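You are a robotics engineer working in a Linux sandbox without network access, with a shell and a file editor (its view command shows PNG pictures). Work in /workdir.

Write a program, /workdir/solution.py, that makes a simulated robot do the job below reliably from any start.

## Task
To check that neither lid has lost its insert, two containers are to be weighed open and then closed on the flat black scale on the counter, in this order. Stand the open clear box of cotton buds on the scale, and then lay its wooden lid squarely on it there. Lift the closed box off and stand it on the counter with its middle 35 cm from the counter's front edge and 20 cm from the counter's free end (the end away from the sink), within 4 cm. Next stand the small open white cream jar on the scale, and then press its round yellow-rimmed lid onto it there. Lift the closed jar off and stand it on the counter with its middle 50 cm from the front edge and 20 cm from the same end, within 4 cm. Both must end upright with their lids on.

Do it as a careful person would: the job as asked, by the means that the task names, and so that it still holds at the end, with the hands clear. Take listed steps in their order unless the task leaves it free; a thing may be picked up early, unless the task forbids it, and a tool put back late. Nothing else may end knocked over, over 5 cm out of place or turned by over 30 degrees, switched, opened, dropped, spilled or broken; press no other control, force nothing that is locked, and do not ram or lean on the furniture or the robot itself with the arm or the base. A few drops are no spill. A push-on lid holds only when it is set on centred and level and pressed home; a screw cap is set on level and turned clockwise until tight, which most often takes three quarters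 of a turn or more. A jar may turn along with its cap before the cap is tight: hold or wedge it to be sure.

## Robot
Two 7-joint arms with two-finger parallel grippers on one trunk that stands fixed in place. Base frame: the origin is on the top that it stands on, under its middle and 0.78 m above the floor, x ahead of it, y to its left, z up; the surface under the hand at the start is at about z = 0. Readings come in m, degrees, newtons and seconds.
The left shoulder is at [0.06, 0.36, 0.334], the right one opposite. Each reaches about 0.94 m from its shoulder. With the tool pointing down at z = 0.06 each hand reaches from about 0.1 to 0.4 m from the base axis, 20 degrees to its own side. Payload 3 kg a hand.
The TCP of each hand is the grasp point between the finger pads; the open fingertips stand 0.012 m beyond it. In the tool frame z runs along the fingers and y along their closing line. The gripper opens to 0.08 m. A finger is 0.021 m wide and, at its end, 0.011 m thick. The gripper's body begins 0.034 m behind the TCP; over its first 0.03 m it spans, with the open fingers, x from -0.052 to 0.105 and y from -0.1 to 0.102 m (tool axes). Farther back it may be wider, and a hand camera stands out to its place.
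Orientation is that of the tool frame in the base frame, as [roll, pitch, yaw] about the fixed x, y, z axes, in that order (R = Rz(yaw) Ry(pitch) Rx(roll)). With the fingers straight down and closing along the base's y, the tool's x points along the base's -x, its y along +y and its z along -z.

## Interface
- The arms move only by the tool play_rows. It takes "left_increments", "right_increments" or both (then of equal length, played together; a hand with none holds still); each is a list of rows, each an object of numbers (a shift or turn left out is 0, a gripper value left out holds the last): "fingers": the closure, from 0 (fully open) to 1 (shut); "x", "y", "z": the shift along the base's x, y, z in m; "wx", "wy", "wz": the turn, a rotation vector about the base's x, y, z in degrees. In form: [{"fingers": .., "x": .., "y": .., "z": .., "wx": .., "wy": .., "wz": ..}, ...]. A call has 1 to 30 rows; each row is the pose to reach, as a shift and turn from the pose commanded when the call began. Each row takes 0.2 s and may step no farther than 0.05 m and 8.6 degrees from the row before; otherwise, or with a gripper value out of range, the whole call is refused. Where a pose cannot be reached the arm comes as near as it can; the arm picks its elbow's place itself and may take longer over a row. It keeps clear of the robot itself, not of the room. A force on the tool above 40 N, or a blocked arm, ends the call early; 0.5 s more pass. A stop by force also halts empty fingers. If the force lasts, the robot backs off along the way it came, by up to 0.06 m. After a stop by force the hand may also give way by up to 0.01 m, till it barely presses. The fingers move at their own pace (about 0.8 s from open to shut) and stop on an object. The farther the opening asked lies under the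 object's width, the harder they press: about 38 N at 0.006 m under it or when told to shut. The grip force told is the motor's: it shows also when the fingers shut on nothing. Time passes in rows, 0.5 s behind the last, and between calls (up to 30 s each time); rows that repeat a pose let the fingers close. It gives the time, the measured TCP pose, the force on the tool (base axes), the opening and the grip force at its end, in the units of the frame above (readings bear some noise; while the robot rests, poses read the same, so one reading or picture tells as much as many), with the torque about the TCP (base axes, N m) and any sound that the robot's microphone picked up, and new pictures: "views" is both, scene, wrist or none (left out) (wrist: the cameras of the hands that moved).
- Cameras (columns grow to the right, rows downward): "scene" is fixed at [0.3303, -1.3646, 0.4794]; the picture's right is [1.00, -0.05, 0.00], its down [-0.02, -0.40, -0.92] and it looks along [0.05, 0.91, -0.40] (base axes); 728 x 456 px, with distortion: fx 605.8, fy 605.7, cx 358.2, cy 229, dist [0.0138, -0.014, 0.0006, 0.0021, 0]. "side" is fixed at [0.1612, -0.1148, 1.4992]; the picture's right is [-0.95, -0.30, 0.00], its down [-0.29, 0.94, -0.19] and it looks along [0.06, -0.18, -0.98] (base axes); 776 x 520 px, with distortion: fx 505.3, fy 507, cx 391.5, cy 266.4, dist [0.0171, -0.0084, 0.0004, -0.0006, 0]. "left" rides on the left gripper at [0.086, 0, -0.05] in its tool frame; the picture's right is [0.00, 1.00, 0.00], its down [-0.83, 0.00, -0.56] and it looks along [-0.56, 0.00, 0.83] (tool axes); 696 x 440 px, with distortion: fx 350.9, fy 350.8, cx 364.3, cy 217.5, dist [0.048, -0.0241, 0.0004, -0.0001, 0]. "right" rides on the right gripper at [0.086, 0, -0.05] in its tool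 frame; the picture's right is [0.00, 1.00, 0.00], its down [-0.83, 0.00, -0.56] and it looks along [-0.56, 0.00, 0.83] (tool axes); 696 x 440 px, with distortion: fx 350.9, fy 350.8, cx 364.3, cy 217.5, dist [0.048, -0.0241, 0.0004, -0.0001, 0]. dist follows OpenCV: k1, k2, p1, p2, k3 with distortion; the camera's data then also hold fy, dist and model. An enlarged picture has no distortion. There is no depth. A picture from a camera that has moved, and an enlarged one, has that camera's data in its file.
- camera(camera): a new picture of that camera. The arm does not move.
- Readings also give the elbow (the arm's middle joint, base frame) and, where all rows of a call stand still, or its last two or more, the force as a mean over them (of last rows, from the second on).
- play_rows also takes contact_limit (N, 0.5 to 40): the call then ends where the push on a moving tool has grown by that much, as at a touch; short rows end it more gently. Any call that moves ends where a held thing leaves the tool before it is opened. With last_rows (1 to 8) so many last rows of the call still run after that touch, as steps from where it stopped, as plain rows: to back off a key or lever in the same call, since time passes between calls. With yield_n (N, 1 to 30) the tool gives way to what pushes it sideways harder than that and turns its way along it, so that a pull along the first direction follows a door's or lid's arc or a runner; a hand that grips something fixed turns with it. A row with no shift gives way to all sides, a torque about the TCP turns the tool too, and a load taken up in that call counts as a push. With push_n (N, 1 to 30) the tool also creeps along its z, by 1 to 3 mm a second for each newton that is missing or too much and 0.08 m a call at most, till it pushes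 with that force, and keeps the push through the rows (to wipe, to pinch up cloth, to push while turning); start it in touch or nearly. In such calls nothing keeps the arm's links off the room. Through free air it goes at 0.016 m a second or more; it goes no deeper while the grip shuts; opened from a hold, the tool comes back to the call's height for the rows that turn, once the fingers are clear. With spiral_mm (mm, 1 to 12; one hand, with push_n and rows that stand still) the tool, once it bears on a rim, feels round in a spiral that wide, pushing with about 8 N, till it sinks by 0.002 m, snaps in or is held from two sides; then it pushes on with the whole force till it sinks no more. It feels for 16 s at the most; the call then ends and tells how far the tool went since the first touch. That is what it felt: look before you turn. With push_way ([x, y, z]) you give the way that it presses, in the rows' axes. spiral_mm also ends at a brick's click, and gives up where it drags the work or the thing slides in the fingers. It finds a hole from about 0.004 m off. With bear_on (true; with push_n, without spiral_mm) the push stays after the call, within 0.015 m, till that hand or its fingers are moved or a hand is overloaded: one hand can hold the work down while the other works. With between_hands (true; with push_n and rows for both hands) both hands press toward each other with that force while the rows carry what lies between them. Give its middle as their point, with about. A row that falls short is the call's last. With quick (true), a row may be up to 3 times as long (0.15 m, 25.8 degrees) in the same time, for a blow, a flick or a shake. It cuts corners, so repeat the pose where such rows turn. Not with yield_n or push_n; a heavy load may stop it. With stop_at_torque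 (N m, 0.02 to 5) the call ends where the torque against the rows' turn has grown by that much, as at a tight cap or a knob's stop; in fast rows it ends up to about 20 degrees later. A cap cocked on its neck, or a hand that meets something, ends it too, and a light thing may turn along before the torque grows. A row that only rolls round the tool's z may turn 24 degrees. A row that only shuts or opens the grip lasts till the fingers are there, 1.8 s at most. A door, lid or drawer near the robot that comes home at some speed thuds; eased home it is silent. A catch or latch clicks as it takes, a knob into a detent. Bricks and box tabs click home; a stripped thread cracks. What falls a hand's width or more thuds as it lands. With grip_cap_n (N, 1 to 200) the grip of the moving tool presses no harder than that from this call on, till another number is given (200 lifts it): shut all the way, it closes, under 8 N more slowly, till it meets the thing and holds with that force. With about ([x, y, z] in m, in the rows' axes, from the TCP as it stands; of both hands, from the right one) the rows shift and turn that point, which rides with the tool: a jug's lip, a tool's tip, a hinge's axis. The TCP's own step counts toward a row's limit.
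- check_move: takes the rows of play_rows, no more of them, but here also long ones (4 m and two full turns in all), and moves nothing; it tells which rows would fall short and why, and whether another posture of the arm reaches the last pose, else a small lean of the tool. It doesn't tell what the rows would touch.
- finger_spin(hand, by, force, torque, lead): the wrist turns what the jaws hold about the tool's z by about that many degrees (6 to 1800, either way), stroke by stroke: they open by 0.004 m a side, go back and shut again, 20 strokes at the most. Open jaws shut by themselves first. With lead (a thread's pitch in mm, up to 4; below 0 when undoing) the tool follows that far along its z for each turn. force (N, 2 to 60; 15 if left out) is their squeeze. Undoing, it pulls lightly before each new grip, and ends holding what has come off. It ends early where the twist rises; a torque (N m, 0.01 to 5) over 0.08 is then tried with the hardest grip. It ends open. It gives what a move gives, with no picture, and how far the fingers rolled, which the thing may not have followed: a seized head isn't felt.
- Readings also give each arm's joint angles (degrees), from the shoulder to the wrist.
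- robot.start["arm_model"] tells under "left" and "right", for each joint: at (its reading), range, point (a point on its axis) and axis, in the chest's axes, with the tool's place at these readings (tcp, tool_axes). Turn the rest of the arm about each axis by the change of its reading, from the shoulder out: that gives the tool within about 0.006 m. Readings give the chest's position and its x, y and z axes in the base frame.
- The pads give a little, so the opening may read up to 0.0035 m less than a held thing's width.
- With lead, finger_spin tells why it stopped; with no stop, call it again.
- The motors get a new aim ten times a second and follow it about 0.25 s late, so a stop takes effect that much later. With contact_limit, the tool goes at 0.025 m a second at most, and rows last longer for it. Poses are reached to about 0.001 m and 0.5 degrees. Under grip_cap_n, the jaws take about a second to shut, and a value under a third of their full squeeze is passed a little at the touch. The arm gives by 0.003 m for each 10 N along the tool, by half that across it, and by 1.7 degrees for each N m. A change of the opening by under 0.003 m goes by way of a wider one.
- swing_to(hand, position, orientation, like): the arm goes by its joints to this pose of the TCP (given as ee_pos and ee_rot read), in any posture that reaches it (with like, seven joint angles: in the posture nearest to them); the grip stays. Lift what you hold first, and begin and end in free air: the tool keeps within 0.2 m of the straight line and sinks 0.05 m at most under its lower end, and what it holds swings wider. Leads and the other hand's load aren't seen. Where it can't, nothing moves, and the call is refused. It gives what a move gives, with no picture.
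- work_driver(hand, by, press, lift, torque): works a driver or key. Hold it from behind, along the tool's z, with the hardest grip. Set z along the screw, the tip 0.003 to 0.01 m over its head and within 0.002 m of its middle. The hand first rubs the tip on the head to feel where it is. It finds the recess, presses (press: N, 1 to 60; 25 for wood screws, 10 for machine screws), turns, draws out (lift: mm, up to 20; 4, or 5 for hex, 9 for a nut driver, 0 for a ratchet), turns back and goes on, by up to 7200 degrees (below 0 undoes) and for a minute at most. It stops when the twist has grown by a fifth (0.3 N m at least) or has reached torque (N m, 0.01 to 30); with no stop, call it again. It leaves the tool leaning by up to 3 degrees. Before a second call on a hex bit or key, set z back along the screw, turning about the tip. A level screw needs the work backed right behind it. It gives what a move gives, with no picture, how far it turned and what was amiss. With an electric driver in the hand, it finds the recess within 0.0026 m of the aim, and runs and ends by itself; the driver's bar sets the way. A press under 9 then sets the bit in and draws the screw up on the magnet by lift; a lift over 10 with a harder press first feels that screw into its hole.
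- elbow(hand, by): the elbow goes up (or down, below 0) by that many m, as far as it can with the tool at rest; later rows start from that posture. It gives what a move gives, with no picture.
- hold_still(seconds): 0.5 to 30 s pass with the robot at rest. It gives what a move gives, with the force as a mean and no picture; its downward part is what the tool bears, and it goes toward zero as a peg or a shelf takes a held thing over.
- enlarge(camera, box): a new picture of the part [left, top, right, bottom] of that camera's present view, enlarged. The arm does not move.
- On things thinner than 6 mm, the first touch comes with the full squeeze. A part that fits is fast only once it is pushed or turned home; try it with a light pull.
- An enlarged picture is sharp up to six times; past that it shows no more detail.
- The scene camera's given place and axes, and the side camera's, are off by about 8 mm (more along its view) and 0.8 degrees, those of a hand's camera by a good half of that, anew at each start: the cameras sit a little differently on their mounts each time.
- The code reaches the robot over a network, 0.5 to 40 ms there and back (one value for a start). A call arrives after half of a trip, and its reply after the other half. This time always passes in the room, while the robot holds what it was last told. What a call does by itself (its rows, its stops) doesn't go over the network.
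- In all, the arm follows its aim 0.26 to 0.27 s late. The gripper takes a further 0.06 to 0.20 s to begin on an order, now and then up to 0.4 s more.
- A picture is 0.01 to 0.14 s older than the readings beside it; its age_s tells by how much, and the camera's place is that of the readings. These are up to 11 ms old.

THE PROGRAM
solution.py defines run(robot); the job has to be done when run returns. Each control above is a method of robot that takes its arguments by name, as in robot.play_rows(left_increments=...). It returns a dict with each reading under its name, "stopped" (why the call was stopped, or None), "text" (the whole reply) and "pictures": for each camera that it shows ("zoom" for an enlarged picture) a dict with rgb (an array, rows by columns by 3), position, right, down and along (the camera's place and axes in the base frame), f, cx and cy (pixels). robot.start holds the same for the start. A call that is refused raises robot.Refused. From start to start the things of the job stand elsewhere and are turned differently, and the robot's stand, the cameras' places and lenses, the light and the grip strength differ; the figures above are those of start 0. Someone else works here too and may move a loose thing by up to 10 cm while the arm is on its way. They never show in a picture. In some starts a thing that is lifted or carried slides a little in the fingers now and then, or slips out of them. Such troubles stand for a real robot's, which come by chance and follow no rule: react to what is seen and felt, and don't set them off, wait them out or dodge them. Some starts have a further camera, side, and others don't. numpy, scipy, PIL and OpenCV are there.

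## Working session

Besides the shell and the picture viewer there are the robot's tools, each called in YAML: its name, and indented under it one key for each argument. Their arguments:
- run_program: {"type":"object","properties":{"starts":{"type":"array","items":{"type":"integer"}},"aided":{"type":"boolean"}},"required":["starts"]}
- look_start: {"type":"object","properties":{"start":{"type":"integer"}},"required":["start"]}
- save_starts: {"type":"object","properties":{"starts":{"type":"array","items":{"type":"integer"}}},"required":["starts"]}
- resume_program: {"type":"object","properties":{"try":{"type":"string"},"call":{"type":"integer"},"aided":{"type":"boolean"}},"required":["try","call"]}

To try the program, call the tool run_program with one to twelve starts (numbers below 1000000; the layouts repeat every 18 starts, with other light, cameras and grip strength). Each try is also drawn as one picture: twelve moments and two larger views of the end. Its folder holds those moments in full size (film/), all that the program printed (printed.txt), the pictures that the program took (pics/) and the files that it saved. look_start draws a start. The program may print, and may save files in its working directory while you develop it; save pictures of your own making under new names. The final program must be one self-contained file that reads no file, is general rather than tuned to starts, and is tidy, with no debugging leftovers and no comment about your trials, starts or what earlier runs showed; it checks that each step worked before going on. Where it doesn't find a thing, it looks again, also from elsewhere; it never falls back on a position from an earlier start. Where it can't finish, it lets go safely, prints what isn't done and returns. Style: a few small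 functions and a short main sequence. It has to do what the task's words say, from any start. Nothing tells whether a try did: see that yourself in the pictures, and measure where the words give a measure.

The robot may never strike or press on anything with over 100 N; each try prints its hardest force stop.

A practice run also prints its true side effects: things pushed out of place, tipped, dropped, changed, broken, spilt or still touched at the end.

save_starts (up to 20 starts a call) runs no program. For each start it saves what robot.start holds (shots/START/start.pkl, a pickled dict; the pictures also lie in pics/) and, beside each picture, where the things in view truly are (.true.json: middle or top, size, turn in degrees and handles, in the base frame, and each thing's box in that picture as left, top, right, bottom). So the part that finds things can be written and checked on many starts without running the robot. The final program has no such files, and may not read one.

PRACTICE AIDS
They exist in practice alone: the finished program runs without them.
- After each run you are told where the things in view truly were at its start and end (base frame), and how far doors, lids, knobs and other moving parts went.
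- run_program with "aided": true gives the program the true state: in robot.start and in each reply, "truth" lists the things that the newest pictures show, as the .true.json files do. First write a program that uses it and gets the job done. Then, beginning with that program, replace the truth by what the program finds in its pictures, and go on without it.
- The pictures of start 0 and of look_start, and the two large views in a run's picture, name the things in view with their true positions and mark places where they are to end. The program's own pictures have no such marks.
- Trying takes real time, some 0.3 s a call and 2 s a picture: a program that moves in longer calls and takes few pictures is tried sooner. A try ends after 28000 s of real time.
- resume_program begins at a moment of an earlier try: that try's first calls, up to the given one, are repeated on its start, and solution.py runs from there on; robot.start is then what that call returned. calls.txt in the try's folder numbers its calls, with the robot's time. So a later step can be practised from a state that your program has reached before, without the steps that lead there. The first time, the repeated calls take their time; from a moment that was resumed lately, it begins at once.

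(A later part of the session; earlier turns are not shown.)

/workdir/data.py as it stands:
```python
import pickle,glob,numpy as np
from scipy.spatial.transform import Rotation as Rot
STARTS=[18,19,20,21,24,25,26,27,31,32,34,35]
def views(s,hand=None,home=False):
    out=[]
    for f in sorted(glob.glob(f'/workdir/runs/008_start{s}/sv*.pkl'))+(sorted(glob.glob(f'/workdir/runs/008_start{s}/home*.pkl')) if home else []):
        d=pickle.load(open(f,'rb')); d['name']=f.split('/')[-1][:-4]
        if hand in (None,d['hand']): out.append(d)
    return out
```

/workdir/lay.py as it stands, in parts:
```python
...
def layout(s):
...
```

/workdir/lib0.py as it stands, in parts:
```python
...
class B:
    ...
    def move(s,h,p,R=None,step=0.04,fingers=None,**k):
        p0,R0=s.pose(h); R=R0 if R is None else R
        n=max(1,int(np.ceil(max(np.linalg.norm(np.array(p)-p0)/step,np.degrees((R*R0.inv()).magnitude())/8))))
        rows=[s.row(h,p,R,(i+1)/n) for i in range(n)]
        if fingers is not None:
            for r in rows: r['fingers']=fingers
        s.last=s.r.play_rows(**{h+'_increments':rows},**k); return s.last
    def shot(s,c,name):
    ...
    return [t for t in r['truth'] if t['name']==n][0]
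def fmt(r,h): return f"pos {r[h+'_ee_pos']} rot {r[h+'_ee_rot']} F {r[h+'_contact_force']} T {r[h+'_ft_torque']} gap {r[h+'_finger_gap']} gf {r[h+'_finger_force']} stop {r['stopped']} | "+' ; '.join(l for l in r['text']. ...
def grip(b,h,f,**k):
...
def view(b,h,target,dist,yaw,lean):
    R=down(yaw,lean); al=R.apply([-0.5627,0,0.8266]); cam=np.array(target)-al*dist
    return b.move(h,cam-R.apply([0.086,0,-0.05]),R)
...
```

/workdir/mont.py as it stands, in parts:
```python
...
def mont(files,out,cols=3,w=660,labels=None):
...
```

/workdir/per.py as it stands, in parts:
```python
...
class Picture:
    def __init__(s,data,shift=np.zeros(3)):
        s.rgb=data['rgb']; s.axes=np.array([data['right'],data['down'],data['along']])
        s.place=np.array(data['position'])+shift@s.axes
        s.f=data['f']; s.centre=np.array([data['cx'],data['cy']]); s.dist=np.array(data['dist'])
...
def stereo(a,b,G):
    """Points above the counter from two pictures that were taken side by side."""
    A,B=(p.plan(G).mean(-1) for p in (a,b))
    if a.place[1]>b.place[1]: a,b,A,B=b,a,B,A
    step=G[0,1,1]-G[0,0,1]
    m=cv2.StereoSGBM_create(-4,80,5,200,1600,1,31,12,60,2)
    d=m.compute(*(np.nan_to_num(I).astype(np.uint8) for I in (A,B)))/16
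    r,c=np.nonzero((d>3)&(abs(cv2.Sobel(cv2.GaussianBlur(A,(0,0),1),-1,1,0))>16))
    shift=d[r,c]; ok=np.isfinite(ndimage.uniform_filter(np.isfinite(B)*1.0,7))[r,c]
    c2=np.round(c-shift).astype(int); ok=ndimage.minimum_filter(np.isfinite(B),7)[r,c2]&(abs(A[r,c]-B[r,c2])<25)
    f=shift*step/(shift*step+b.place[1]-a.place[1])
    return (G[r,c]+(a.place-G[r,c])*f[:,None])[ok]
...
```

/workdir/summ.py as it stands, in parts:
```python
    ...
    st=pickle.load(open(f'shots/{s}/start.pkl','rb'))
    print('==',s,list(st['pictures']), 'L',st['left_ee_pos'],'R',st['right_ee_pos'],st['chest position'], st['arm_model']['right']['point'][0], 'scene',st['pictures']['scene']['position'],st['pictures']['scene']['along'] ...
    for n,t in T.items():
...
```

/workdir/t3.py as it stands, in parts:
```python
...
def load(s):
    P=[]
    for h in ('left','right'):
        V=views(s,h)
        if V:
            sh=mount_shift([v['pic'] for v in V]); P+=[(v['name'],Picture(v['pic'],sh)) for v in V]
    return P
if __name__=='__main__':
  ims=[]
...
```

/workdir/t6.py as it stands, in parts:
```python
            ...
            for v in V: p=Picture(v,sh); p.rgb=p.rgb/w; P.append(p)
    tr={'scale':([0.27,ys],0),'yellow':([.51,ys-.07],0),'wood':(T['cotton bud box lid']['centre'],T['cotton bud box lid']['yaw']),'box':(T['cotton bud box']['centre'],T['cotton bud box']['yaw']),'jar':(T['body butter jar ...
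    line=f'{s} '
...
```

View /workdir/v/m.png

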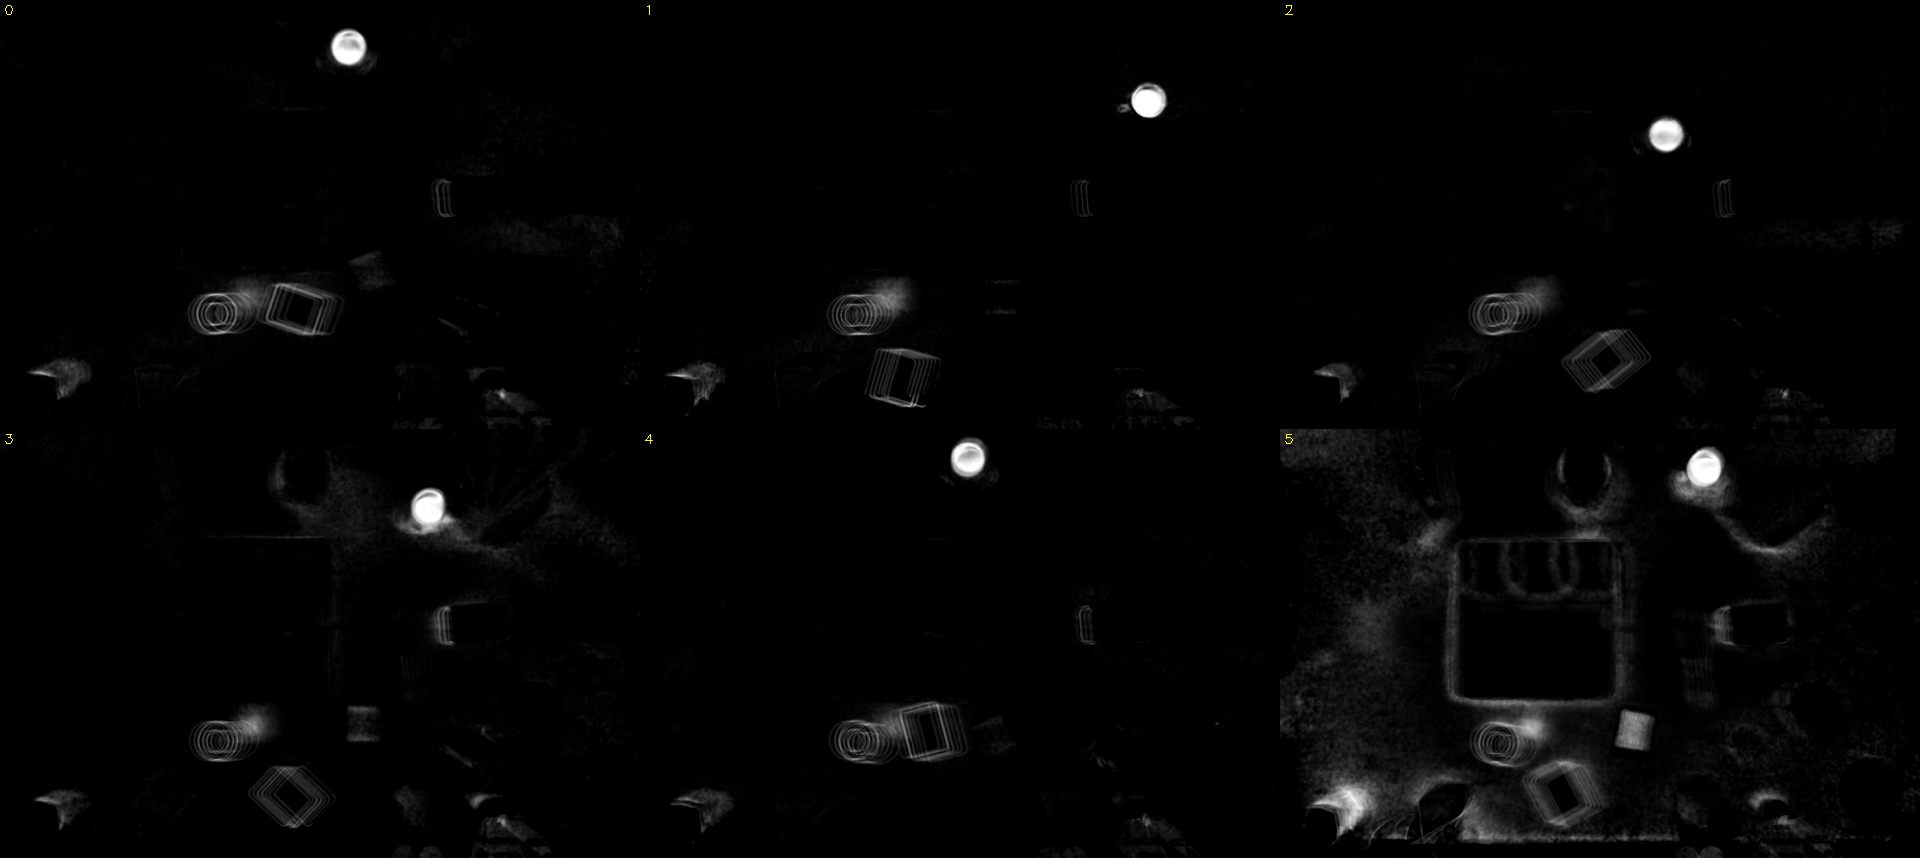

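```bash
cd /workdir; cat > main.py <<'E'
"""Weigh a box of cotton buds and a cream jar, open and closed, and stand them at their places.

A hand's pose is [x, y, z, heading, lean]: its camera looks along the heading, and a positive lean
points the fingers that way. A thing's place is [x, y, height of its underside, yaw].
Lengths are in m and angles in degrees.
"""
import warnings
from collections import namedtuple
from itertools import islice, product

import cv2
import numpy as np
from scipy import ndimage, optimize, spatial
from scipy.spatial.transform import Rotation

# A level outline: half length, half width (None for a circle) and height above the underside.
Ring = namedtuple("Ring", "a b z")
# body: the thing's size; mark: the patch that it is known by; least: the match that counts as found.
Kind = namedtuple("Kind", "body mark least")
KINDS = {
    "scale": Kind(Ring(0.15, 0.15, 0.024), Ring(0.15, 0.15, 0.024), 0.55),
    "box": Kind(Ring(0.045, 0.035, 0.04), Ring(0.036, 0.028, 0.012), 0.5),
    "wooden lid": Kind(Ring(0.046, 0.036, 0.011), Ring(0.046, 0.036, 0.011), 0.55),
    "jar": Kind(Ring(0.032, None, 0.049), Ring(0.031, None, 0.047), 0.4),
    "yellow lid": Kind(Ring(0.036, None, 0.01), Ring(0.036, None, 0.01), 0.4),
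}
OUTLINES = {
    "box": [Ring(0.045, 0.035, 0.002), Ring(0.045, 0.035, 0.04)],
    "buds": [Ring(0.0365, 0.026, 0.012)],
    "wooden lid": [Ring(0.046, 0.036, 0.0043), Ring(0.046, 0.036, 0.011)],
    "cream": [Ring(0.031, None, 0.049)],
    "jar": [Ring(0.032, None, 0.004), Ring(0.032, None, 0.049)],
    "yellow lid": [Ring(0.036, None, 0.0), Ring(0.036, None, 0.008), Ring(0.034, None, 0.01)],
}
# The TCP lies this far above the underside and ahead of the middle; gap is the width that is held.
Grip = namedtuple("Grip", "z ahead leans gap")
GRIPS = {
    "box": Grip(0.022, 0, (0, 15, -15), 0.0695),
    "wooden lid": Grip(0.016, 0, (0,), 0.071),
    "jar": Grip(0.036, 0, (0, 15, -15, -25, -35, -45), 0.063),
    "yellow lid": Grip(0.0145, 0, (0,), 0.071),
}
# seat: the shut lid's underside above the container's; press: the force that sets it home;
# grip: on the closed container; goal: distances from the counter's front edge and free end.
Pair = namedtuple("Pair", "container lid seat press grip goal")
PAIRS = (
    # The loose wooden lid overhangs, so the closed box is taken by its end, from under the lid.
    Pair("box", "wooden lid", 0.0357, 3, Grip(0.0185, 0.0405, (-50,), 0.0695), (0.35, 0.20)),
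    Pair("jar", "yellow lid", 0.044, 12, Grip(0.046, 0, (0, 15, -15), 0.071), (0.50, 0.20)),
)
SCALE_TOP = KINDS["scale"].body.z
CRUISE = 0.30
CELL = 0.005
UP = np.array([0, 0, 1.0, 0, 0])
ROW, COLUMN = np.mgrid[:440, :696]
FINGERS = (ROW > 290) & (abs(COLUMN - 364) > 90) & (abs(COLUMN - 364) < 1.3 * ROW - 160)


class Trouble(Exception):
    """A step did not go as planned."""


# ---------------------------------------------------------------- seeing

def grid(x0, x1, y0, y1, step, z):
    return np.stack(np.meshgrid(np.arange(x0, x1, step), np.arange(y0, y1, step), [z],
                                indexing="ij"), -1)[:, :, 0]


def ramp(value, zero, one):
    return np.clip((value - zero) / (one - zero), 0, 1)


def blur(image, sigma):
    return cv2.GaussianBlur(np.ascontiguousarray(image), (0, 0), sigma)


def depth_in(ring, x, y, yaw):
    """How far points, given from the ring's middle, lie inside it."""
    if ring.b is None:
        return ring.a - np.hypot(x, y)
    turned = (x + 1j * y) * np.exp(-1j * np.radians(yaw))
    return np.minimum(ring.a - abs(turned.real), ring.b - abs(turned.imag))


class Picture:
    """A hand camera's picture, with the counter's colour scaled to 1."""

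    def __init__(self, data, white, shift):
        self.rgb = data["rgb"].astype(np.float32) / white
        self.axes = np.array([data["right"], data["down"], data["along"]])
        self.place = data["position"] + shift @ self.axes
        self.f, self.centre, self.dist = data["f"], np.array([data["cx"], data["cy"]]), data["dist"]

    def project(self, points):
        seen = (points - self.place) @ self.axes.T
        xy = seen[..., :2] / np.maximum(seen[..., 2:], 1e-3)
        r2 = np.minimum((xy ** 2).sum(-1, keepdims=True), 2.5)
        return xy * (1 + self.dist[0] * r2 + self.dist[1] * r2 ** 2) * self.f + self.centre

    def sample(self, pixels, hide=FINGERS):
        rgb = np.where(hide[..., None], np.float32("nan"), self.rgb)
        return cv2.remap(rgb, pixels.astype(np.float32), None, cv2.INTER_LINEAR, borderValue=(np.nan,) * 3)

    def plan_view(self, points):
        return self.sample(self.project(points))


def counter_colour(shots):
    pixels = np.concatenate([shot["rgb"][:280:4, ::4].reshape(-1, 3) for shot in shots])
    grey = pixels.mean(1)
    return np.median(pixels[grey >= np.median(grey)], 0).astype(np.float32)


def mount_shift(shots):
    """How far the camera sits from its given place, from where it sees the open, dark fingertips."""
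    light = np.max([blur(shot["rgb"].max(2), 0.8) for shot in shots], 0)
    dark = FINGERS & (light < np.percentile(light[300:, 100:600], [4, 50]) @ [0.45, 0.55])
    labels, count = ndimage.label(ndimage.binary_opening(dark, iterations=2))
    if count < 2:
        raise Trouble("the fingertips are not seen")
    boxes = ndimage.find_objects(labels)
    left, right = sorted((boxes[i] for i in np.argsort(np.bincount(labels.ravel())[1:])[-2:]),
                         key=lambda box: box[1].start)
    corners = np.array([[left[1].stop, left[0].start], [right[1].start, right[0].start]]) - 0.5
    xy = (corners - [shots[0]["cx"], shots[0]["cy"]]) / shots[0]["f"]
    xy /= 1 + shots[0]["dist"][0] * (xy ** 2).sum(1, keepdims=True)
    return np.array([0, 0.034, 0.103]) - np.append(xy.mean(0), 1) * 0.08 / (xy[1, 0] - xy[0, 0])


def likeness(name, view):
    """How much each pixel of a plan view looks like the named thing, from 0 to about 1."""
    if name == "box":
        grey = view.mean(-1)
        slope = np.dot(np.stack(np.gradient(blur(grey, 0.5) - blur(grey, 1.3)), -1), [1, 1j])
        stripes = (slope / (abs(slope) + 0.006)) ** 2
        return np.hypot(blur(stripes.real, 2.5), blur(stripes.imag, 2.5)) / 0.6
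    r, g, b = np.moveaxis(blur(view, 1), -1, 0) + 0.02
    warm, red = (r - b) / r, (r - g) / r
    hue = red / np.maximum(warm, 0.1)
    return {"scale": ramp(g, 0.55, 0.35),
            "wooden lid": ramp(warm, 0.2, 0.45) * ramp(hue, 0.24, 0.32),
            "yellow lid": ramp(warm, 0.25, 0.6) * ramp(hue, 0.4, 0.32),
            "jar": ramp(warm - 3 * abs(red - warm / 3), 0.01, 0.08) * ramp(warm, 0.4, 0.3) * ramp(g, 0.3, 0.5)}[name]


def match(name, pictures, area, z):
    """Score and place of the best match for a thing whose underside is at z."""
    mark, step, band = KINDS[name].mark, 0.004 if name == "scale" else 0.0015, 0.012
    points = grid(*area, step, z + mark.z)
    cue = np.nanmean([likeness(name, picture.plan_view(points)) for picture in pictures], 0)
    cue = np.nan_to_num(cue).astype(np.float32)
    reach = int((np.hypot(mark.a, mark.b or 0) + 2 * band) / step)
    x, y = np.mgrid[-reach:reach + 1, -reach:reach + 1] * step
    found = []
    for yaw in range(-90, 90, 6) if mark.b and mark.b != mark.a else [0]:
        depth = depth_in(mark, x, y, yaw)
        inside = (depth > 0) & (depth < (0.011 if name == "yellow lid" else 1))
        around = (depth > -band) & ~inside
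        score = cv2.filter2D(cue, -1, inside / inside.sum() - around / around.sum())
        found.append((score.max(), np.array([*points.reshape(-1, 3)[score.argmax(), :2], z, yaw])))
    return max(found, key=lambda item: item[0])


def detect(name, pictures, area, heights):
    score, place = max((match(name, pictures, area, z) for z in heights), key=lambda item: item[0])
    return place if score > KINDS[name].least else None


def outline_points(rings):
    circle = np.exp(2j * np.pi * np.arange(48) / 48)
    return np.array([(p.real, p.imag, ring.z) for ring in rings for p in (
        ring.a * circle if ring.b is None else np.array([1, 1, -1, -1]) * ring.a + np.array([1j, -1j, 1j, -1j]) * ring.b)])


def contrast(outline, rgb):
    """A measure of colour that is higher inside the named outline than around it."""
    r, g, b = np.moveaxis(rgb, -1, 0)
    if outline in ("buds", "jar"):
        return g
    if outline == "box":
        return 6 * (g - r) - g
    return (r - b) * (4 if outline == "cream" else 1)


def edge_points(picture, outline, hull, search):
    """The sharpest steps of contrast across a convex outline, within so many pixels of it."""
    corners = hull.points[np.append(hull.vertices, hull.vertices[0])]
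    along = np.append(0, np.cumsum(np.linalg.norm(np.diff(corners, axis=0), axis=1)))
    spots = np.stack([np.interp(np.arange(0, along[-1], 4), along, c) for c in corners.T], -1)
    outward = hull.equations[(spots @ hull.equations[:, :2].T + hull.equations[:, 2]).argmax(1), :2]
    offsets = np.arange(-search - 2, search + 2.1, 0.25)
    rgb = picture.sample(spots[:, None] + offsets[:, None] * outward[:, None], hide=ROW < 0)
    drop = np.nan_to_num(-ndimage.gaussian_filter1d(contrast(outline, rgb), 4, order=1, mode="nearest"))
    sharp = drop.max(1) > 0.3 * np.percentile(drop.max(1), 80)
    return (spots + offsets[drop.argmax(1), None] * outward)[sharp], len(spots)


def fit(picture, outline, place, free_z=False):
    """Refine a place so that the thing's outline lies on the picture's edges; also the share that does."""
    points = outline_points(OUTLINES[outline])
    slack = np.array([0.01, 0.01, 0.01 if free_z else 1e-6, 10 if OUTLINES[outline][0].b else 1e-3])

    def hull(change):
        x, y, z, yaw = place + change * slack
        return spatial.ConvexHull(picture.project(Rotation.from_euler("z", yaw, True).apply(points) + [x, y, z]))

    def misses(change):
        sides = hull(change).equations
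        return np.append((edges @ sides[:, :2].T + sides[:, 2]).max(1), 0.3 * change)

    change = np.zeros(4)
    for search in (14, 6, 3):
        edges, count = edge_points(picture, outline, hull(change), search)
        change = optimize.least_squares(misses, change, loss="cauchy", f_scale=search / 4, diff_step=1e-3).x
    return place + change * slack, (abs(misses(change)[:-4]) < 2).sum() / count


def counter_corner(pictures, scale):
    """x of the counter's front edge and y of its free end: the long lines that all views agree on."""
    points = grid(scale[0] - 0.6, scale[0] + 0.35, scale[1] - 0.8, scale[1] + 0.8, 0.003, 0)
    slopes = np.abs([np.gradient(blur(picture.plan_view(points).mean(-1), 1.5)) for picture in pictures])
    across, along = np.nan_to_num(np.nanmean(slopes, 0))
    x, y = points[:, 0, 0], points[0, :, 1]
    fronts = np.median(across[:, abs(y - scale[1]) < 0.45], 1) * (x < scale[0] - 0.17)
    front = x[fronts.argmax()]
    ends = np.percentile(along[x > front], 35, 0) * (abs(y - scale[1]) > 0.17)
    if min(fronts.max(), ends.max()) < 0.004:
        raise Trouble("the counter's edges are not seen")
    return front, y[ends.argmax()]


def stereo_points(one, other, points):
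    """Points above the counter, from two pictures that were taken side by side."""
    one, other = sorted((one, other), key=lambda picture: picture.place[1])
    a, b = (picture.plan_view(points).mean(-1) * 160 for picture in (one, other))
    matcher = cv2.StereoSGBM_create(-4, 64, 5, 200, 1600, 1, 31, 12, 60, 2)
    shift = matcher.compute(*(np.nan_to_num(view).clip(0, 255).astype(np.uint8) for view in (a, b))) / 16
    row, column = np.nonzero((shift > 3) & (abs(cv2.Sobel(blur(a, 1), -1, 1, 0)) > 16))
    shift = shift[row, column]
    alike = abs(a[row, column] - blur(b, 0.8)[row, np.round(column - shift).astype(int)]) < 25
    shift = shift * (points[0, 1, 1] - points[0, 0, 1])
    rise = shift / (shift + other.place[1] - one.place[1])
    return (points[row, column] + (one.place - points[row, column]) * rise[:, None])[alike]


def height_map(strips, cells):
    """How high things stand on each cell, where two pairs of pictures agree; the back wall is filled in."""
    x, y = cells[:, 0, 0], cells[0, :, 1]
    points = grid(x[0], x[-1] + 0.3, y[0] - 0.3, y[-1] + 0.3, 0.0022, 0)
    clouds = [stereo_points(*pair, points) for strip in strips for pair in zip(strip, strip[1:])]
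    # Close to the trunk, what stands high is the moving arm itself.
    clouds = [cloud[(cloud[:, 0] > 0.2) | (cloud[:, 2] < 0.12)] for cloud in clouds]
    bins = [np.append(x, 9), np.append(y, 9), np.arange(0, 0.25, 0.01)]
    hits = [np.histogramdd(cloud, bins)[0] > 0 for cloud in clouds]
    solid = np.any(hits, 0) & (sum(ndimage.maximum_filter(hit, 3).astype(int) for hit in hits) >= 2)
    labels, _ = ndimage.label(ndimage.binary_dilation(solid))
    solid &= np.bincount(labels[solid], minlength=labels.max() + 1)[labels] >= 12
    heights = (solid * (bins[2][1:] * 1.1 + 0.005)).max(2)
    wall = np.argmax(solid[:, :, 3:].any(2).sum(1) * (x > 0.45))
    heights[wall:] = 1
    return heights


# ---------------------------------------------------------------- moving

def rotation(poses):
    poses = np.asarray(poses, float)
    return Rotation.from_euler("yz", np.stack([180 - poses[..., 4], poses[..., 3]], -1), True)


def dense(path, step=0.04):
    """The poses along a path after its first, in steps that one row may take."""
    legs = []
    for a, b in zip(path, path[1:]):
        count = max(np.linalg.norm((b - a)[:3]) / step, np.linalg.norm((b - a)[3:]) / 7, 1)
        legs.append(np.linspace(a, b, int(np.ceil(count)) + 1)[1:])
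    return np.concatenate(legs)


def at_height(pose, z):
    return pose + (z - pose[2]) * UP


def ahead(pose, distance):
    return pose + distance * np.array([np.cos(np.radians(pose[3])), np.sin(np.radians(pose[3])), 0, 0, 0])


def hover(pose):
    """The pose from which the hand looks at, enters and leaves a grasp."""
    return pose + 0.025 * UP - 0.05 * np.append(rotation(pose).apply([0, 0, 1]), [0, 0])


def block(*spans):
    return np.array(list(product(*(np.linspace(a, b, int((b - a) / 0.025) + 2) for a, b in spans))))


HAND = np.concatenate([
    block((-0.011, 0.011), (0.04, 0.052), (-0.034, 0.012)),
    block((-0.011, 0.011), (-0.052, -0.04), (-0.034, 0.012)),
    block((-0.032, 0.032), (-0.102, 0.102), (-0.1, -0.034)),
    block((-0.052, 0.105), (-0.04, 0.04), (-0.09, -0.034)),
    block((-0.048, 0.048), (-0.048, 0.048), (-0.25, -0.11)),
])


class Arm:
    def __init__(self, robot, name):
        self.robot, self.name, self.side = robot, name, 1 if name == "left" else -1
        self.shoulder = np.add(robot.start["chest position"], robot.start["arm_model"][name]["point"][0])
        self.home = np.array([0.33, 0.38 * self.side, 0.48, 0, -34])
        self.white = self.shift = self.posture = None
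        self.note(robot.start, 0)

    def note(self, reply, heading):
        """Take over the readings, with the heading counted in the turn nearest to the given one."""
        self.reply, self.gap = reply, reply[self.name + "_finger_gap"]
        self.turn = Rotation.from_euler("xyz", reply[self.name + "_ee_rot"], True)
        x, y, z = self.turn.as_matrix().T
        heading += (np.degrees(np.arctan2(-y[0], y[1])) - heading + 180) % 360 - 180
        self.pose = np.array([*reply[self.name + "_ee_pos"], heading, np.degrees(np.arctan2(-x[2], -z[2]))])

    def rows(self, poses):
        rows, last = [], np.zeros(3)
        for pose in poses:
            turn = (rotation(pose) * self.turn.inv()).as_rotvec(degrees=True)
            last = min(turn, turn * (1 - 360 / max(np.linalg.norm(turn), 1)), key=lambda t: np.linalg.norm(t - last) + 1e3 * (t @ t < 1 < last @ last and 0))
            rows.append(dict(zip(("x", "y", "z", "wx", "wy", "wz"), map(float, (*(pose - self.pose)[:3], *last)))))
        return {self.name + "_increments": rows}

    def reaches(self, path):
        return "short" not in self.robot.check_move(**self.rows(path))["text"]

    def play(self, poses, **options):
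        self.note(self.robot.play_rows(**self.rows(poses), **options), self.pose[3] / 2 + poses[-1][3] / 2)
        return self.reply["stopped"]

    def go(self, *path, step=0.04, **options):
        poses = dense([self.pose, *path, path[-1], path[-1]], step)
        parts = np.array_split(poses, -(-len(poses) // 30))
        for part in parts:
            stopped = self.play(part, **(options if part is parts[-1] else {}))
            if stopped or np.linalg.norm((self.pose - part[-1])[:3]) > 0.02:
                raise Trouble(f"the {self.name} hand did not arrive: {stopped or 'out of reach'}")

    def touch(self, pose, force):
        """Go slowly to a pose; tells whether something pushed back before it."""
        return bool(self.play(dense([self.pose, pose], 0.005)[-30:], contact_limit=force))

    def grip(self, closure):
        self.note(self.robot.play_rows(**{self.name + "_increments": [{"fingers": closure}] * 2}), self.pose[3])

    def shoot(self, *path):
        self.go(*path, views="wrist")
        return self.reply["pictures"][self.name]

    def picture(self, *path):
        return Picture(self.shoot(*path), self.white, self.shift)

    def azimuth(self, points):
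        return np.degrees(np.arctan2(points[..., 1] - self.shoulder[1], points[..., 0] - self.shoulder[0]))

    def arc(self, a, b):
        """Poses after a, up to b, that keep their distance from the shoulder rather than cut past it."""
        poses = np.linspace(a, b, 5)
        radius = np.linspace(*(np.linalg.norm(p[:2] - self.shoulder[:2]) for p in (a, b)), 5)
        angle = np.radians(np.linspace(self.azimuth(a), self.azimuth(b), 5))
        poses[:, :2] = self.shoulder[:2] + radius[:, None] * np.stack([np.cos(angle), np.sin(angle)], -1)
        return list(poses[1:])

    def strain(self, room, path, load=None):
        """How near a path comes to things and to the arm's limits; infinite if it is not fit to try."""
        poses = dense([path[0], *path], 0.025)
        axes = rotation(poses).as_matrix()
        along = axes[:, :, 2]
        flange = poses[:, :3] - 0.207 * along
        out = np.cross(along, np.cross(flange - self.shoulder, along))
        wrist = flange - 0.088 * out / np.linalg.norm(out, axis=1, keepdims=True)
        span = np.linalg.norm(wrist - self.shoulder, axis=1)
        twist = abs(self.side * (poses[:, 3] - self.azimuth(flange)) + 45).max()
        if span.min() < 0.215 or span.max() > 0.695 or twist > 150:
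            return np.inf
        body = HAND if load is None else np.concatenate([HAND, load])
        clear = min(room(poses[:, None, :3] + body @ axes.transpose(0, 2, 1)).min(),
                    room(wrist - [0, 0, 0.04]).min() - 0.05)
        if clear < 0.009:
            return np.inf
        return 0.03 / min(clear, 0.05) + (abs(span - 0.45).max() / 0.25) ** 4 + (twist / 150) ** 4


def cheapest(options, cost, count=None):
    """The options of finite cost, the cheapest first."""
    rated = sorted(((cost(option), option) for option in options), key=lambda item: item[0])
    return [option for price, option in rated if price < np.inf][:count]


def grasps(arm, body, grip, place):
    """All poses of a hand that hold a thing at this place; one of free yaw (NaN) may lie any way."""
    free = body.b is None or np.isnan(place[3])
    headings = np.arange(-270, 270, 15) if free else place[3] % 180 + np.arange(-360, 360, 180)
    return [ahead(np.array([*place[:2], place[2] + grip.z, heading, lean]), grip.ahead)
            for heading in headings for lean in grip.leans]


def load_points(body, grip, lean):
    """The held thing's corners in the tool's axes."""
    points = outline_points([body._replace(z=0), body])[::1 if body.b else 4]
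    return rotation([0, 0, 0, 0, lean]).inv().apply(points - [grip.ahead, 0, grip.z])


def vias(pose):
    """The pose itself, and poses that lead out sideways from a tight spot beside the trunk."""
    return [pose + [dx, dy, 0, 0, 0] for dx, dy in ((0, 0), (0.1, 0), (0.2, 0), (0.15, 0.06), (0.15, -0.06))]


def approaches(arm, room, pose):
    """Paths from the hand's home to a pose, the easiest first."""
    paths = [[arm.home, *arm.arc(arm.home, at_height(via, CRUISE)), via, pose] for via in vias(pose)]
    return cheapest(paths, lambda path: arm.strain(room, path) + 2 * np.linalg.norm(path[-1] - path[-2]), 3)


def carries(arm, room, grasp, ends, load, underside):
    """Paths that lift a thing and bring it over one of the end poses, as low and as direct as can be."""
    def path(end, via, lift):
        top = at_height(grasp, grasp[2] + lift)
        via = at_height(via, top[2])
        return [top, via, *arm.arc(via, at_height(end, max(top[2], end[2] + 0.015))), end]

    lifts = [max(height - underside, 0.02) for height in (0.042, 0.075, 0.13)]
    paths = [path(*choice) for choice in product(ends, vias(grasp), lifts)]
    return cheapest(paths, lambda p: arm.strain(room, p[:-1], load) + 12 * (p[0][2] - grasp[2])
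                    + 3 * np.linalg.norm(p[1] - p[0]) + abs(p[-1][3] - grasp[3]) / 180, 4)


# ---------------------------------------------------------------- the job

class Job:
    def __init__(self, robot):
        self.robot = robot
        self.arms = [Arm(robot, "left"), Arm(robot, "right")]
        self.places = {}
        self.stale = True

    def support(self, place):
        return SCALE_TOP * (abs(place - self.places["scale"])[:2].max() < KINDS["scale"].body.a)

    def closed(self, pair):
        lid = self.places[pair.lid]
        return lid is not None and abs(lid[2] - self.support(lid) - pair.seat) < 0.003

    def goal(self, pair):
        front, end = self.corner
        return np.array([front + pair.goal[0], end + pair.goal[1] * np.sign(self.places["scale"][1] - end), 0, np.nan])

    def done(self, pair):
        return self.closed(pair) and np.linalg.norm((self.places[pair.lid] - self.goal(pair))[:2]) < 0.02

    def find_scale(self):
        pictures = []
        for inward in (0, 0.24):
            for arm in self.arms:
                shot = arm.shoot(arm.home - [0, inward * arm.side, 0, 0, 0])
                pictures.append(Picture(shot, counter_colour([shot]), np.zeros(3)))
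                arm.go(arm.home)
            self.places["scale"] = detect("scale", pictures, (-0.1, 0.8, -1.1, 1.1), [0])
            if self.places["scale"] is not None:
                return
        raise Trouble("the scale is not found")

    def sweep(self, arm, offset):
        """Two strips of pictures over the arm's share of the counter around the scale."""
        stops = [y for y in self.places["scale"][1] + offset + np.arange(-0.36, 0.49, 0.12)
                 if -0.1 < y * arm.side < 0.86]
        if len(stops) < 3:
            return []
        strips = [[arm.shoot(np.array([x, y, 0.46, 0, lean])) for y in order]
                  for x, lean, order in ((0.36, -45, stops), (0.46, -10, stops[::-1]))]
        arm.go(arm.home)
        if arm.shift is None:
            arm.white, arm.shift = counter_colour(sum(strips, [])), mount_shift(sum(strips, []))
        return [[Picture(shot, arm.white, arm.shift) for shot in strip] for strip in strips]

    def survey(self, offset=0):
        """Find the scale, the counter's edges, the things of the job and what stands in the way."""
        self.find_scale()
        strips = [strip for arm in self.arms for strip in self.sweep(arm, offset)]
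        self.read_survey(strips)

    def read_survey(self, strips):
        pictures, scale = sum(strips, []), self.places["scale"]
        self.corner = counter_corner(pictures, scale)
        self.cells = grid(-0.2, 0.85, scale[1] - 0.7, scale[1] + 0.9, CELL, 0)
        self.heights = height_map(strips, self.cells)
        wall = self.cells[(self.heights == 1).all(1).argmax(), 0, 0]
        area = (self.corner[0], wall, scale[1] - 0.5, scale[1] + 0.7)
        self.places["scale"] = match("scale", pictures, area, 0)[1]
        for pair in PAIRS:
            for name, seats in ((pair.container, [0]), (pair.lid, [0, pair.seat])):
                place = self.places[name] = detect(name, pictures, area, [seat + SCALE_TOP / 2 for seat in seats])
                if place is not None:
                    near = (place[0] - 0.09, place[0] + 0.09, place[1] - 0.09, place[1] + 0.09)
                    self.places[name] = detect(name, pictures, near, [seat + self.support(place) for seat in seats])
        for name, place in self.places.items():
            if place is not None:
                body = KINDS[name].body
                self.heights[self.covers(body, place, 0.02) & (self.heights < place[2] + body.z + 0.04)] = 0
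        self.stale = False

    def covers(self, body, place, margin=0):
        return depth_in(body, self.cells[..., 0] - place[0], self.cells[..., 1] - place[1], place[3]) > -margin

    def room(self, *skip):
        """A function that gives the level distance from points to whatever stands higher than they."""
        heights = self.heights.copy()
        standing = [(KINDS[name].body, place) for name, place in self.places.items()
                    if place is not None and name not in skip]
        standing += [(Ring(0.065, None, 0.4), np.append(arm.shoulder[:2], [0, 0])) for arm in self.arms]
        for body, place in standing:
            heights = np.maximum(heights, self.covers(body, place) * (place[2] + body.z))
        layers = np.array([cv2.distanceTransform(np.uint8(heights <= z + 0.001), cv2.DIST_L2, 5)
                           for z in np.arange(0, 0.42, CELL)]).transpose(1, 2, 0) * CELL

        def distance(points):
            index = ((points - self.cells[0, 0]) / CELL + [0.5, 0.5, 0.2]).astype(int).clip(0, np.subtract(layers.shape, 1))
            return layers[index[..., 0], index[..., 1], index[..., 2]]
        return distance

    def options(self, room, body, grip, source, target, lid=False):
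        """Cost, arm, grasp and end poses of the ways to move a thing, the most promising first."""
        found = []
        for arm in [arm for arm in self.arms if arm.shift is not None]:
            ends = [viewpoint(end) if lid else end for end in grasps(arm, body, grip, target)]
            ends = [(arm.strain(room, [end] if lid else [hover(end), end]), end) for end in ends]
            for grasp in grasps(arm, body, grip, source):
                price = arm.strain(room, [hover(grasp), grasp]) + abs(grasp[4]) / 30
                fitting = sorted(((cost + abs(end[3] - grasp[3]) / 180, end) for cost, end in ends
                                  if end[4] == grasp[4] and cost + price < np.inf), key=lambda item: item[0])
                if fitting:
                    found.append((price + fitting[0][0], arm, grasp, [end for _, end in fitting[:5:2]]))
        return sorted(found, key=lambda item: item[0])

    def plan(self, room, body, grip, source, target, lid=False):
        """An arm, its way to the grasp and its way on with the thing, all within its reach; or None."""
        for _, arm, grasp, ends in islice(self.options(room, body, grip, source, target, lid), 60):
            ways = [way for way in approaches(arm, room, hover(grasp))]
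            way = next((way for way in ways if arm.reaches([*way[1:], grasp])), None)
            if way is None:
                continue
            for carry in carries(arm, room, grasp, ends, load_points(body, grip, grasp[4]), source[2]):
                if arm.reaches([*way[1:], grasp, *carry]):
                    return arm, way[1:], grasp, carry
        return None

    def park(self, arm):
        """Take an empty hand home by a free way."""
        room = self.room(*KINDS)
        ways = [way[-2::-1] for way in approaches(arm, room, arm.pose)]
        direct = [at_height(arm.pose, CRUISE), *arm.arc(at_height(arm.pose, CRUISE), arm.home)]
        arm.go(*next((way for way in ways if arm.reaches(way)), direct))
        turn = rotation(arm.home).as_euler("xyz", True)
        arm.note(self.robot.swing_to(hand=arm.name, position=arm.home[:3].tolist(), orientation=turn.tolist(),
                                     like=arm.posture), 0)

    def spot(self, picture, name, guess):
        """Find a thing close up, near where it is expected, and note its place."""
        area = (guess[0] - 0.15, guess[0] + 0.15, guess[1] - 0.15, guess[1] + 0.15)
        place = detect(name, [picture], area, [guess[2]])
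        if place is None:
            raise Trouble(f"the {name} is not where it was expected")
        on_scale = self.support(place) > 0
        outline = {"box": "buds" if on_scale else "box", "jar": "jar" if on_scale else "cream"}.get(name, name)
        place, share = fit(picture, outline, place, free_z="lid" in name)
        if share < 0.3:
            raise Trouble(f"the {name} is not seen clearly")
        for level in self.support(place) + np.array([0] + [pair.seat for pair in PAIRS if pair.lid == name]):
            if abs(place[2] - level) < 0.0025:
                place = fit(picture, outline, np.array([*place[:2], level, place[3]]))[0]
        self.places[name] = place
        return place

    def pick(self, arm, way, grasp, name, body, grip, drop=0):
        """Look at a thing from close by and take it; False if it lies otherwise than was planned for."""
        before = self.places[name]
        place = self.spot(arm.picture(*way), name, before)
        fresh = min(grasps(arm, body, grip._replace(leans=[grasp[4]]), place - [0, 0, drop, 0]),
                    key=lambda pose: abs(pose[3] - grasp[3]))
        if np.linalg.norm((fresh - grasp)[:2]) > 0.02 or abs(fresh[3] - grasp[3]) > 12 or abs(fresh[2] - grasp[2]) > 0.008:
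            return False
        arm.go(hover(fresh), (hover(fresh) + fresh) / 2 + 0.01 * UP)
        if arm.touch(fresh, 4):
            raise Trouble(f"a finger met something beside the {name}")
        arm.go(fresh)
        arm.grip(1)
        if abs(arm.gap - grip.gap) > 0.004:
            raise Trouble(f"the {name} is not in the fingers")
        return True

    def set_down(self, arm, pose):
        if not arm.touch(pose - 0.008 * UP, 2) or arm.gap < 0.05:
            raise Trouble("the load did not meet its stand")
        arm.grip(0)

    def stand_on_scale(self, pair):
        name, body, grip = pair.container, KINDS[pair.container].body, GRIPS[pair.container]
        room, target = self.room(name), self.places["scale"] + [0, 0, SCALE_TOP, 0]
        if body.b:
            # Turn it so that it can be taken off easily once it is closed.
            def later(yaw):
                ways = self.options(room, body, pair.grip, np.append(target[:3], yaw), self.goal(pair))
                return ways[0][0] if ways else 99
            target[3] = min(range(-90, 90, 15), key=later)
        plan = self.plan(room, body, grip, self.places[name], target)
        if plan is None:
            raise Trouble(f"no hand can bring the {name} to the scale")
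        arm, way, grasp, carry = plan
        if self.pick(arm, way, grasp, name, body, grip):
            arm.go(*carry[:-1], step=0.03)
            self.set_down(arm, carry[-1])
            self.spot(arm.picture(hover(arm.pose)), name, target)

    def drag(self, name):
        """Slide a flat thing, under the shut fingertips, to where a hand has room to take it."""
        place, body, room = self.places[name], KINDS[name].body, self.room(name)
        arms = [arm for arm in self.arms if arm.shift is not None]

        def worth(shift):
            rim = outline_points([body._replace(z=0.003)])
            rim = Rotation.from_euler("z", place[3], True).apply(np.concatenate([rim, (rim + np.roll(rim, 1, 0)) / 2]))
            if min(room(rim + (place + shift * part)[:3]).min() for part in (0.5, 1)) < 0.01:
                return np.inf
            return 10 * np.linalg.norm(shift) + min(arm.strain(room, [hover(grasp), grasp]) for arm in arms
                                                    for grasp in grasps(arm, body, GRIPS[name], place + shift))

        shifts = [length * np.array([np.cos(angle), np.sin(angle), 0, 0])
                  for length in (0.04, 0.06, 0.08, 0.1) for angle in np.radians(range(0, 360, 20))]
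        for shift in cheapest(shifts, worth, 1):
            slide = np.append(shift, 0)
            top = Grip(body.z + 0.013, 0, (0, 15), 0)
            presses = [(arm, pose + 0.01 * slide / np.linalg.norm(slide))
                       for arm in arms for pose in grasps(arm, body._replace(b=None), top, place)]
            for arm, press in cheapest(presses, lambda c: c[0].strain(room, [hover(c[1]), c[1], c[1] + slide]), 10):
                for way in approaches(arm, room, hover(press)):
                    if arm.reaches([*way[1:], press, press + slide]):
                        moved = self.spot(arm.picture(*way[1:]), name, place) - place
                        if np.linalg.norm(moved[:3]) > 0.02:
                            return
                        press[:2] += moved[:2]
                        arm.grip(1)
                        arm.go(press + 0.012 * UP)
                        if not arm.touch(press - 0.006 * UP, 3):
                            raise Trouble(f"the {name} was not under the fingers")
                        arm.play(dense([arm.pose, arm.pose + slide], 0.006), push_n=4)
                        arm.go(hover(press + slide))
                        arm.grip(0)
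                        self.spot(arm.picture(arm.pose), name, place + shift)
                        return
        raise Trouble(f"no hand can take the {name}")

    def put_lid_on(self, pair):
        body, grip, container = KINDS[pair.lid].body, GRIPS[pair.lid], self.places[pair.container]
        plan = self.plan(self.room(pair.lid), body, grip, self.places[pair.lid], container + [0, 0, pair.seat, 0], True)
        if plan is None:
            return self.drag(pair.lid)
        arm, way, grasp, carry = plan
        if not self.pick(arm, way, grasp, pair.lid, body, grip):
            return
        picture = arm.picture(*carry)
        held, share = fit(picture, pair.lid, np.append(arm.pose[:2], [arm.pose[2] - grip.z, arm.pose[3]]), True)
        container = self.spot(picture, pair.container, container)
        turn = (container[3] - held[3] + 90) % 180 - 90 if body.b else 0
        offset = Rotation.from_euler("z", turn, True).apply(arm.pose[:3] - held[:3])
        seated = np.array([*(container[:3] + offset + [0, 0, pair.seat]), arm.pose[3] + turn, arm.pose[4]])
        for along in (0, 0.002, -0.002, 0.004, -0.004):
            above = ahead(seated, along) + 0.011 * UP
            arm.go(at_height(above, max(arm.pose[2], above[2])), above, step=0.02)
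            arm.go(above)
            arm.touch(above - 0.018 * UP, pair.press)
            if arm.pose[2] < seated[2] + 0.002:
                break
        arm.grip(0)
        self.spot(arm.picture(hover(arm.pose)), pair.lid, container + [0, 0, pair.seat, 0])

    def set_aside(self, pair):
        lid, goal = self.places[pair.lid], self.goal(pair)
        body = KINDS[pair.lid].body._replace(z=pair.seat + KINDS[pair.lid].body.z)
        self.places[pair.container] = None
        plan = self.plan(self.room(pair.lid), body, pair.grip, lid - [0, 0, pair.seat, 0], goal)
        if plan is None:
            raise Trouble(f"no hand can bring the closed {pair.container} to its place")
        arm, way, grasp, carry = plan
        if self.pick(arm, way, grasp, pair.lid, body, pair.grip, pair.seat):
            arm.go(*carry[:-1], step=0.03)
            self.set_down(arm, carry[-1])
            self.spot(arm.picture(hover(arm.pose)), pair.lid, goal + [0, 0, pair.seat, 0])

    def next_step(self, pair):
        container = self.places[pair.container]
        if self.closed(pair):
            self.set_aside(pair)
        elif container is None or self.places[pair.lid] is None:
            raise Trouble(f"the {pair.container} or its lid is not found")
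        elif abs(container - self.places["scale"])[:2].max() > 0.06:
            self.stand_on_scale(pair)
        else:
            self.put_lid_on(pair)

    def clear_hands(self):
        for arm in self.arms:
            if arm.gap < 0.078:
                if arm.gap > 0.02:
                    arm.touch(at_height(arm.pose, max(arm.pose[2] - 0.14, 0.014)), 2)
                arm.grip(0)
                arm.go(hover(arm.pose))
            if np.linalg.norm((arm.pose - arm.home)[:3]) > 0.02:
                self.park(arm)


def viewpoint(seated):
    """From here a hand that holds a lid also sees the container that it belongs on."""
    return ahead(seated, 0.045) + 0.075 * UP


def run(robot):
    warnings.simplefilter("ignore")
    job = Job(robot)
    for arm in job.arms:
        arm.go(arm.pose + [-0.04, 0, 0.42 - arm.pose[2], 0, 0])
    for arm in sorted(job.arms, key=lambda arm: -arm.side * arm.pose[1]):
        arm.go(arm.home)
        arm.posture = list(arm.reply[arm.name + "_joint angles"])
    for _ in range(20):
        try:
            if job.stale:
                job.survey()
            todo = [pair for pair in PAIRS if not job.done(pair)]
            if not todo:
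                print("Both containers are weighed, closed and at their places.")
                return
            job.next_step(todo[0])
        except Trouble as trouble:
            print(trouble)
            job.stale = True
        job.clear_hands()
E
python -c "import main"; wc -l main.py
```

```text
743 main.py
```

```bash
cd /workdir; python - <<'E'
s=open('main.py').read()
s=s.replace("key=lambda t: np.linalg.norm(t - last) + 1e3 * (t @ t < 1 < last @ last and 0))","key=lambda t: np.linalg.norm(t - last))")
open('main.py','w').write(s)
E
cat > t7.py <<'E'
import warnings,time,sys; warnings.simplefilter('ignore')
from data import *; from main import *; from lay import layout; from mont import mont
np.set_printoptions(precision=3,suppress=True,linewidth=200)
class Mock:
    def __init__(s,n): s.start=pickle.load(open(f'shots/{n%18}/start.pkl','rb'))
    def check_move(s,**k): return {'text':'ok'}
def make(s):
    job=Job(Mock(s)); T,ys=layout(s); strips=[]
    for arm in job.arms:
        V=views(s,arm.name)
        if V:
            S=[v['pic'] for v in V]; arm.white,arm.shift=counter_colour(S),mount_shift(S)
            strips+=[[Picture(v['pic'],arm.white,arm.shift) for v in V if v['name'][-3]==k] for k in '01']
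    H=[pickle.load(open(f'runs/008_start{s}/home_{h}.pkl','rb'))['pic'] for h in ('left','right')]
    job.places['scale']=detect('scale',[Picture(h,counter_colour([h]),np.zeros(3)) for h in H],(-0.1,0.8,-1.1,1.1),[0])
    sc=job.places['scale']; job.read_survey(strips); return job,T,ys,sc
if __name__=='__main__':
  ims=[]
  for s in STARTS:
    t=time.time(); job,T,ys,sc=make(s)
    tr={'scale':[0.27,ys],'yellow lid':[.51,ys-.07],'wooden lid':T['cotton bud box lid']['centre'],'box':T['cotton bud box']['centre'],'jar':T['body butter jar']['centre']}
    print(s,round(time.time()-t),'sc0',((sc[:2]-tr['scale'])*1e3).round(),'corner',(np.subtract(job.corner,[-.07,ys-.46])*1e3).round(),'wall',round(job.cells[(job.heights==1).all(1).argmax(),0,0],3),{k[:3]:(None if v is None else (*((v[:2]-tr[k][:2])*1e3).round().tolist(),float(v[2]))) for k,v in job.places.items()})
    ims.append(cv2.resize(cv2.applyColorMap((job.heights*900).clip(0,255).astype(np.uint8),cv2.COLORMAP_TURBO),None,fx=2,fy=2,interpolation=0))
    job.robot=None; pickle.dump(job,open(f'v/job{s}.pkl','wb'))
  mont(ims,'v/m.png',4,480)
E
python t7.py
```

```text
18 17 sc0 [2. 6.] corner [12.  2.] wall 0.6 {'sca': (8.0, 2.0, 0.0), 'box': (3.0, 0.0, 0.0), 'woo': None, 'jar': (4.0, 0.0, 0.0), 'yel': (4.0, 1.0, 0.0)}
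19 19 sc0 [ 2. 10.] corner [ 6. -3.] wall 0.6 {'sca': (2.0, 2.0, 0.0), 'box': (2.0, -1.0, 0.0), 'woo': (0.0, -2.0, 0.0), 'jar': (2.0, 2.0, 0.0), 'yel': (-1.0, -1.0, 0.0)}
20 24 sc0 [ 10. -14.] corner [11. -6.] wall 0.71 {'sca': (11.0, -6.0, 0.0), 'box': (5.0, -8.0, 0.0), 'woo': (4.0, -7.0, 0.0), 'jar': (7.0, -6.0, 0.0), 'yel': (4.0, -6.0, 0.0)}
21 22 sc0 [6. 2.] corner [10. -5.] wall 0.705 {'sca': (6.0, -2.0, 0.0), 'box': (2.0, -3.0, 0.0), 'woo': (2.0, -4.0, 0.0), 'jar': (3.0, -3.0, 0.0), 'yel': (2.0, -3.0, 0.0)}
24 21 sc0 [ 2. -2.] corner [ 0. -0.] wall 0.7 {'sca': (0.0, 2.0, 0.0), 'box': (-5.0, -1.0, 0.0), 'woo': (-4.0, -1.0, 0.0), 'jar': (-2.0, 0.0, 0.0), 'yel': (-5.0, 0.0, 0.0)}
25 21 sc0 [-2.  6.] corner [5. 2.] wall 0.705 {'sca': (1.0, 2.0, 0.0), 'box': (0.0, 1.0, 0.0), 'woo': (-1.0, 2.0, 0.0), 'jar': (3.0, 1.0, 0.0), 'yel': (-0.0, 2.0, 0.0)}
26 23 sc0 [-2. -6.] corner [2. 2.] wall 0.7 {'sca': (2.0, 2.0, 0.0), 'box': (-1.0, -1.0, 0.0), 'woo': (-4.0, 0.0, 0.0), 'jar': (-1.0, 2.0, 0.0), 'yel': (-3.0, 0.0, 0.0)}
27 25 sc0 [-2.  2.] corner [8. 1.] wall 0.705 {'sca': (4.0, 2.0, 0.0), 'box': (0.0, -1.0, 0.0), 'woo': (-1.0, -0.0, 0.0), 'jar': (3.0, 1.0, 0.0), 'yel': (1.0, 1.0, 0.0)}
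31 23 sc0 [ 6. 18.] corner [7. 2.] wall 0.595 {'sca': (3.0, 2.0, 0.0), 'box': (-0.0, 3.0, 0.0), 'woo': (0.0, 3.0, 0.0), 'jar': (1.0, 5.0, 0.0), 'yel': (-1.0, 4.0, 0.0)}
32 26 sc0 [-2. -2.] corner [8. 3.] wall 0.705 {'sca': (8.0, 2.0, 0.0), 'box': (1.0, -0.0, 0.0), 'woo': (2.0, 1.0, 0.0), 'jar': (3.0, -1.0, 0.0), 'yel': (1.0, 1.0, 0.0)}
34 23 sc0 [ 2. 14.] corner [ 6. -2.] wall 0.705 {'sca': (2.0, -2.0, 0.0), 'box': (-1.0, -3.0, 0.0), 'woo': (-2.0, -4.0, 0.0), 'jar': (0.0, -2.0, 0.0), 'yel': (-2.0, -2.0, 0.0)}
35 27 sc0 [-2. -6.] corner [ 5. -1.] wall 0.705 {'sca': (5.0, -2.0, 0.0), 'box': (-1.0, -3.0, 0.0), 'woo': (-2.0, -0.0, 0.0), 'jar': (-0.0, -1.0, 0.0), 'yel': (-0.0, 0.0, 0.0)}
```

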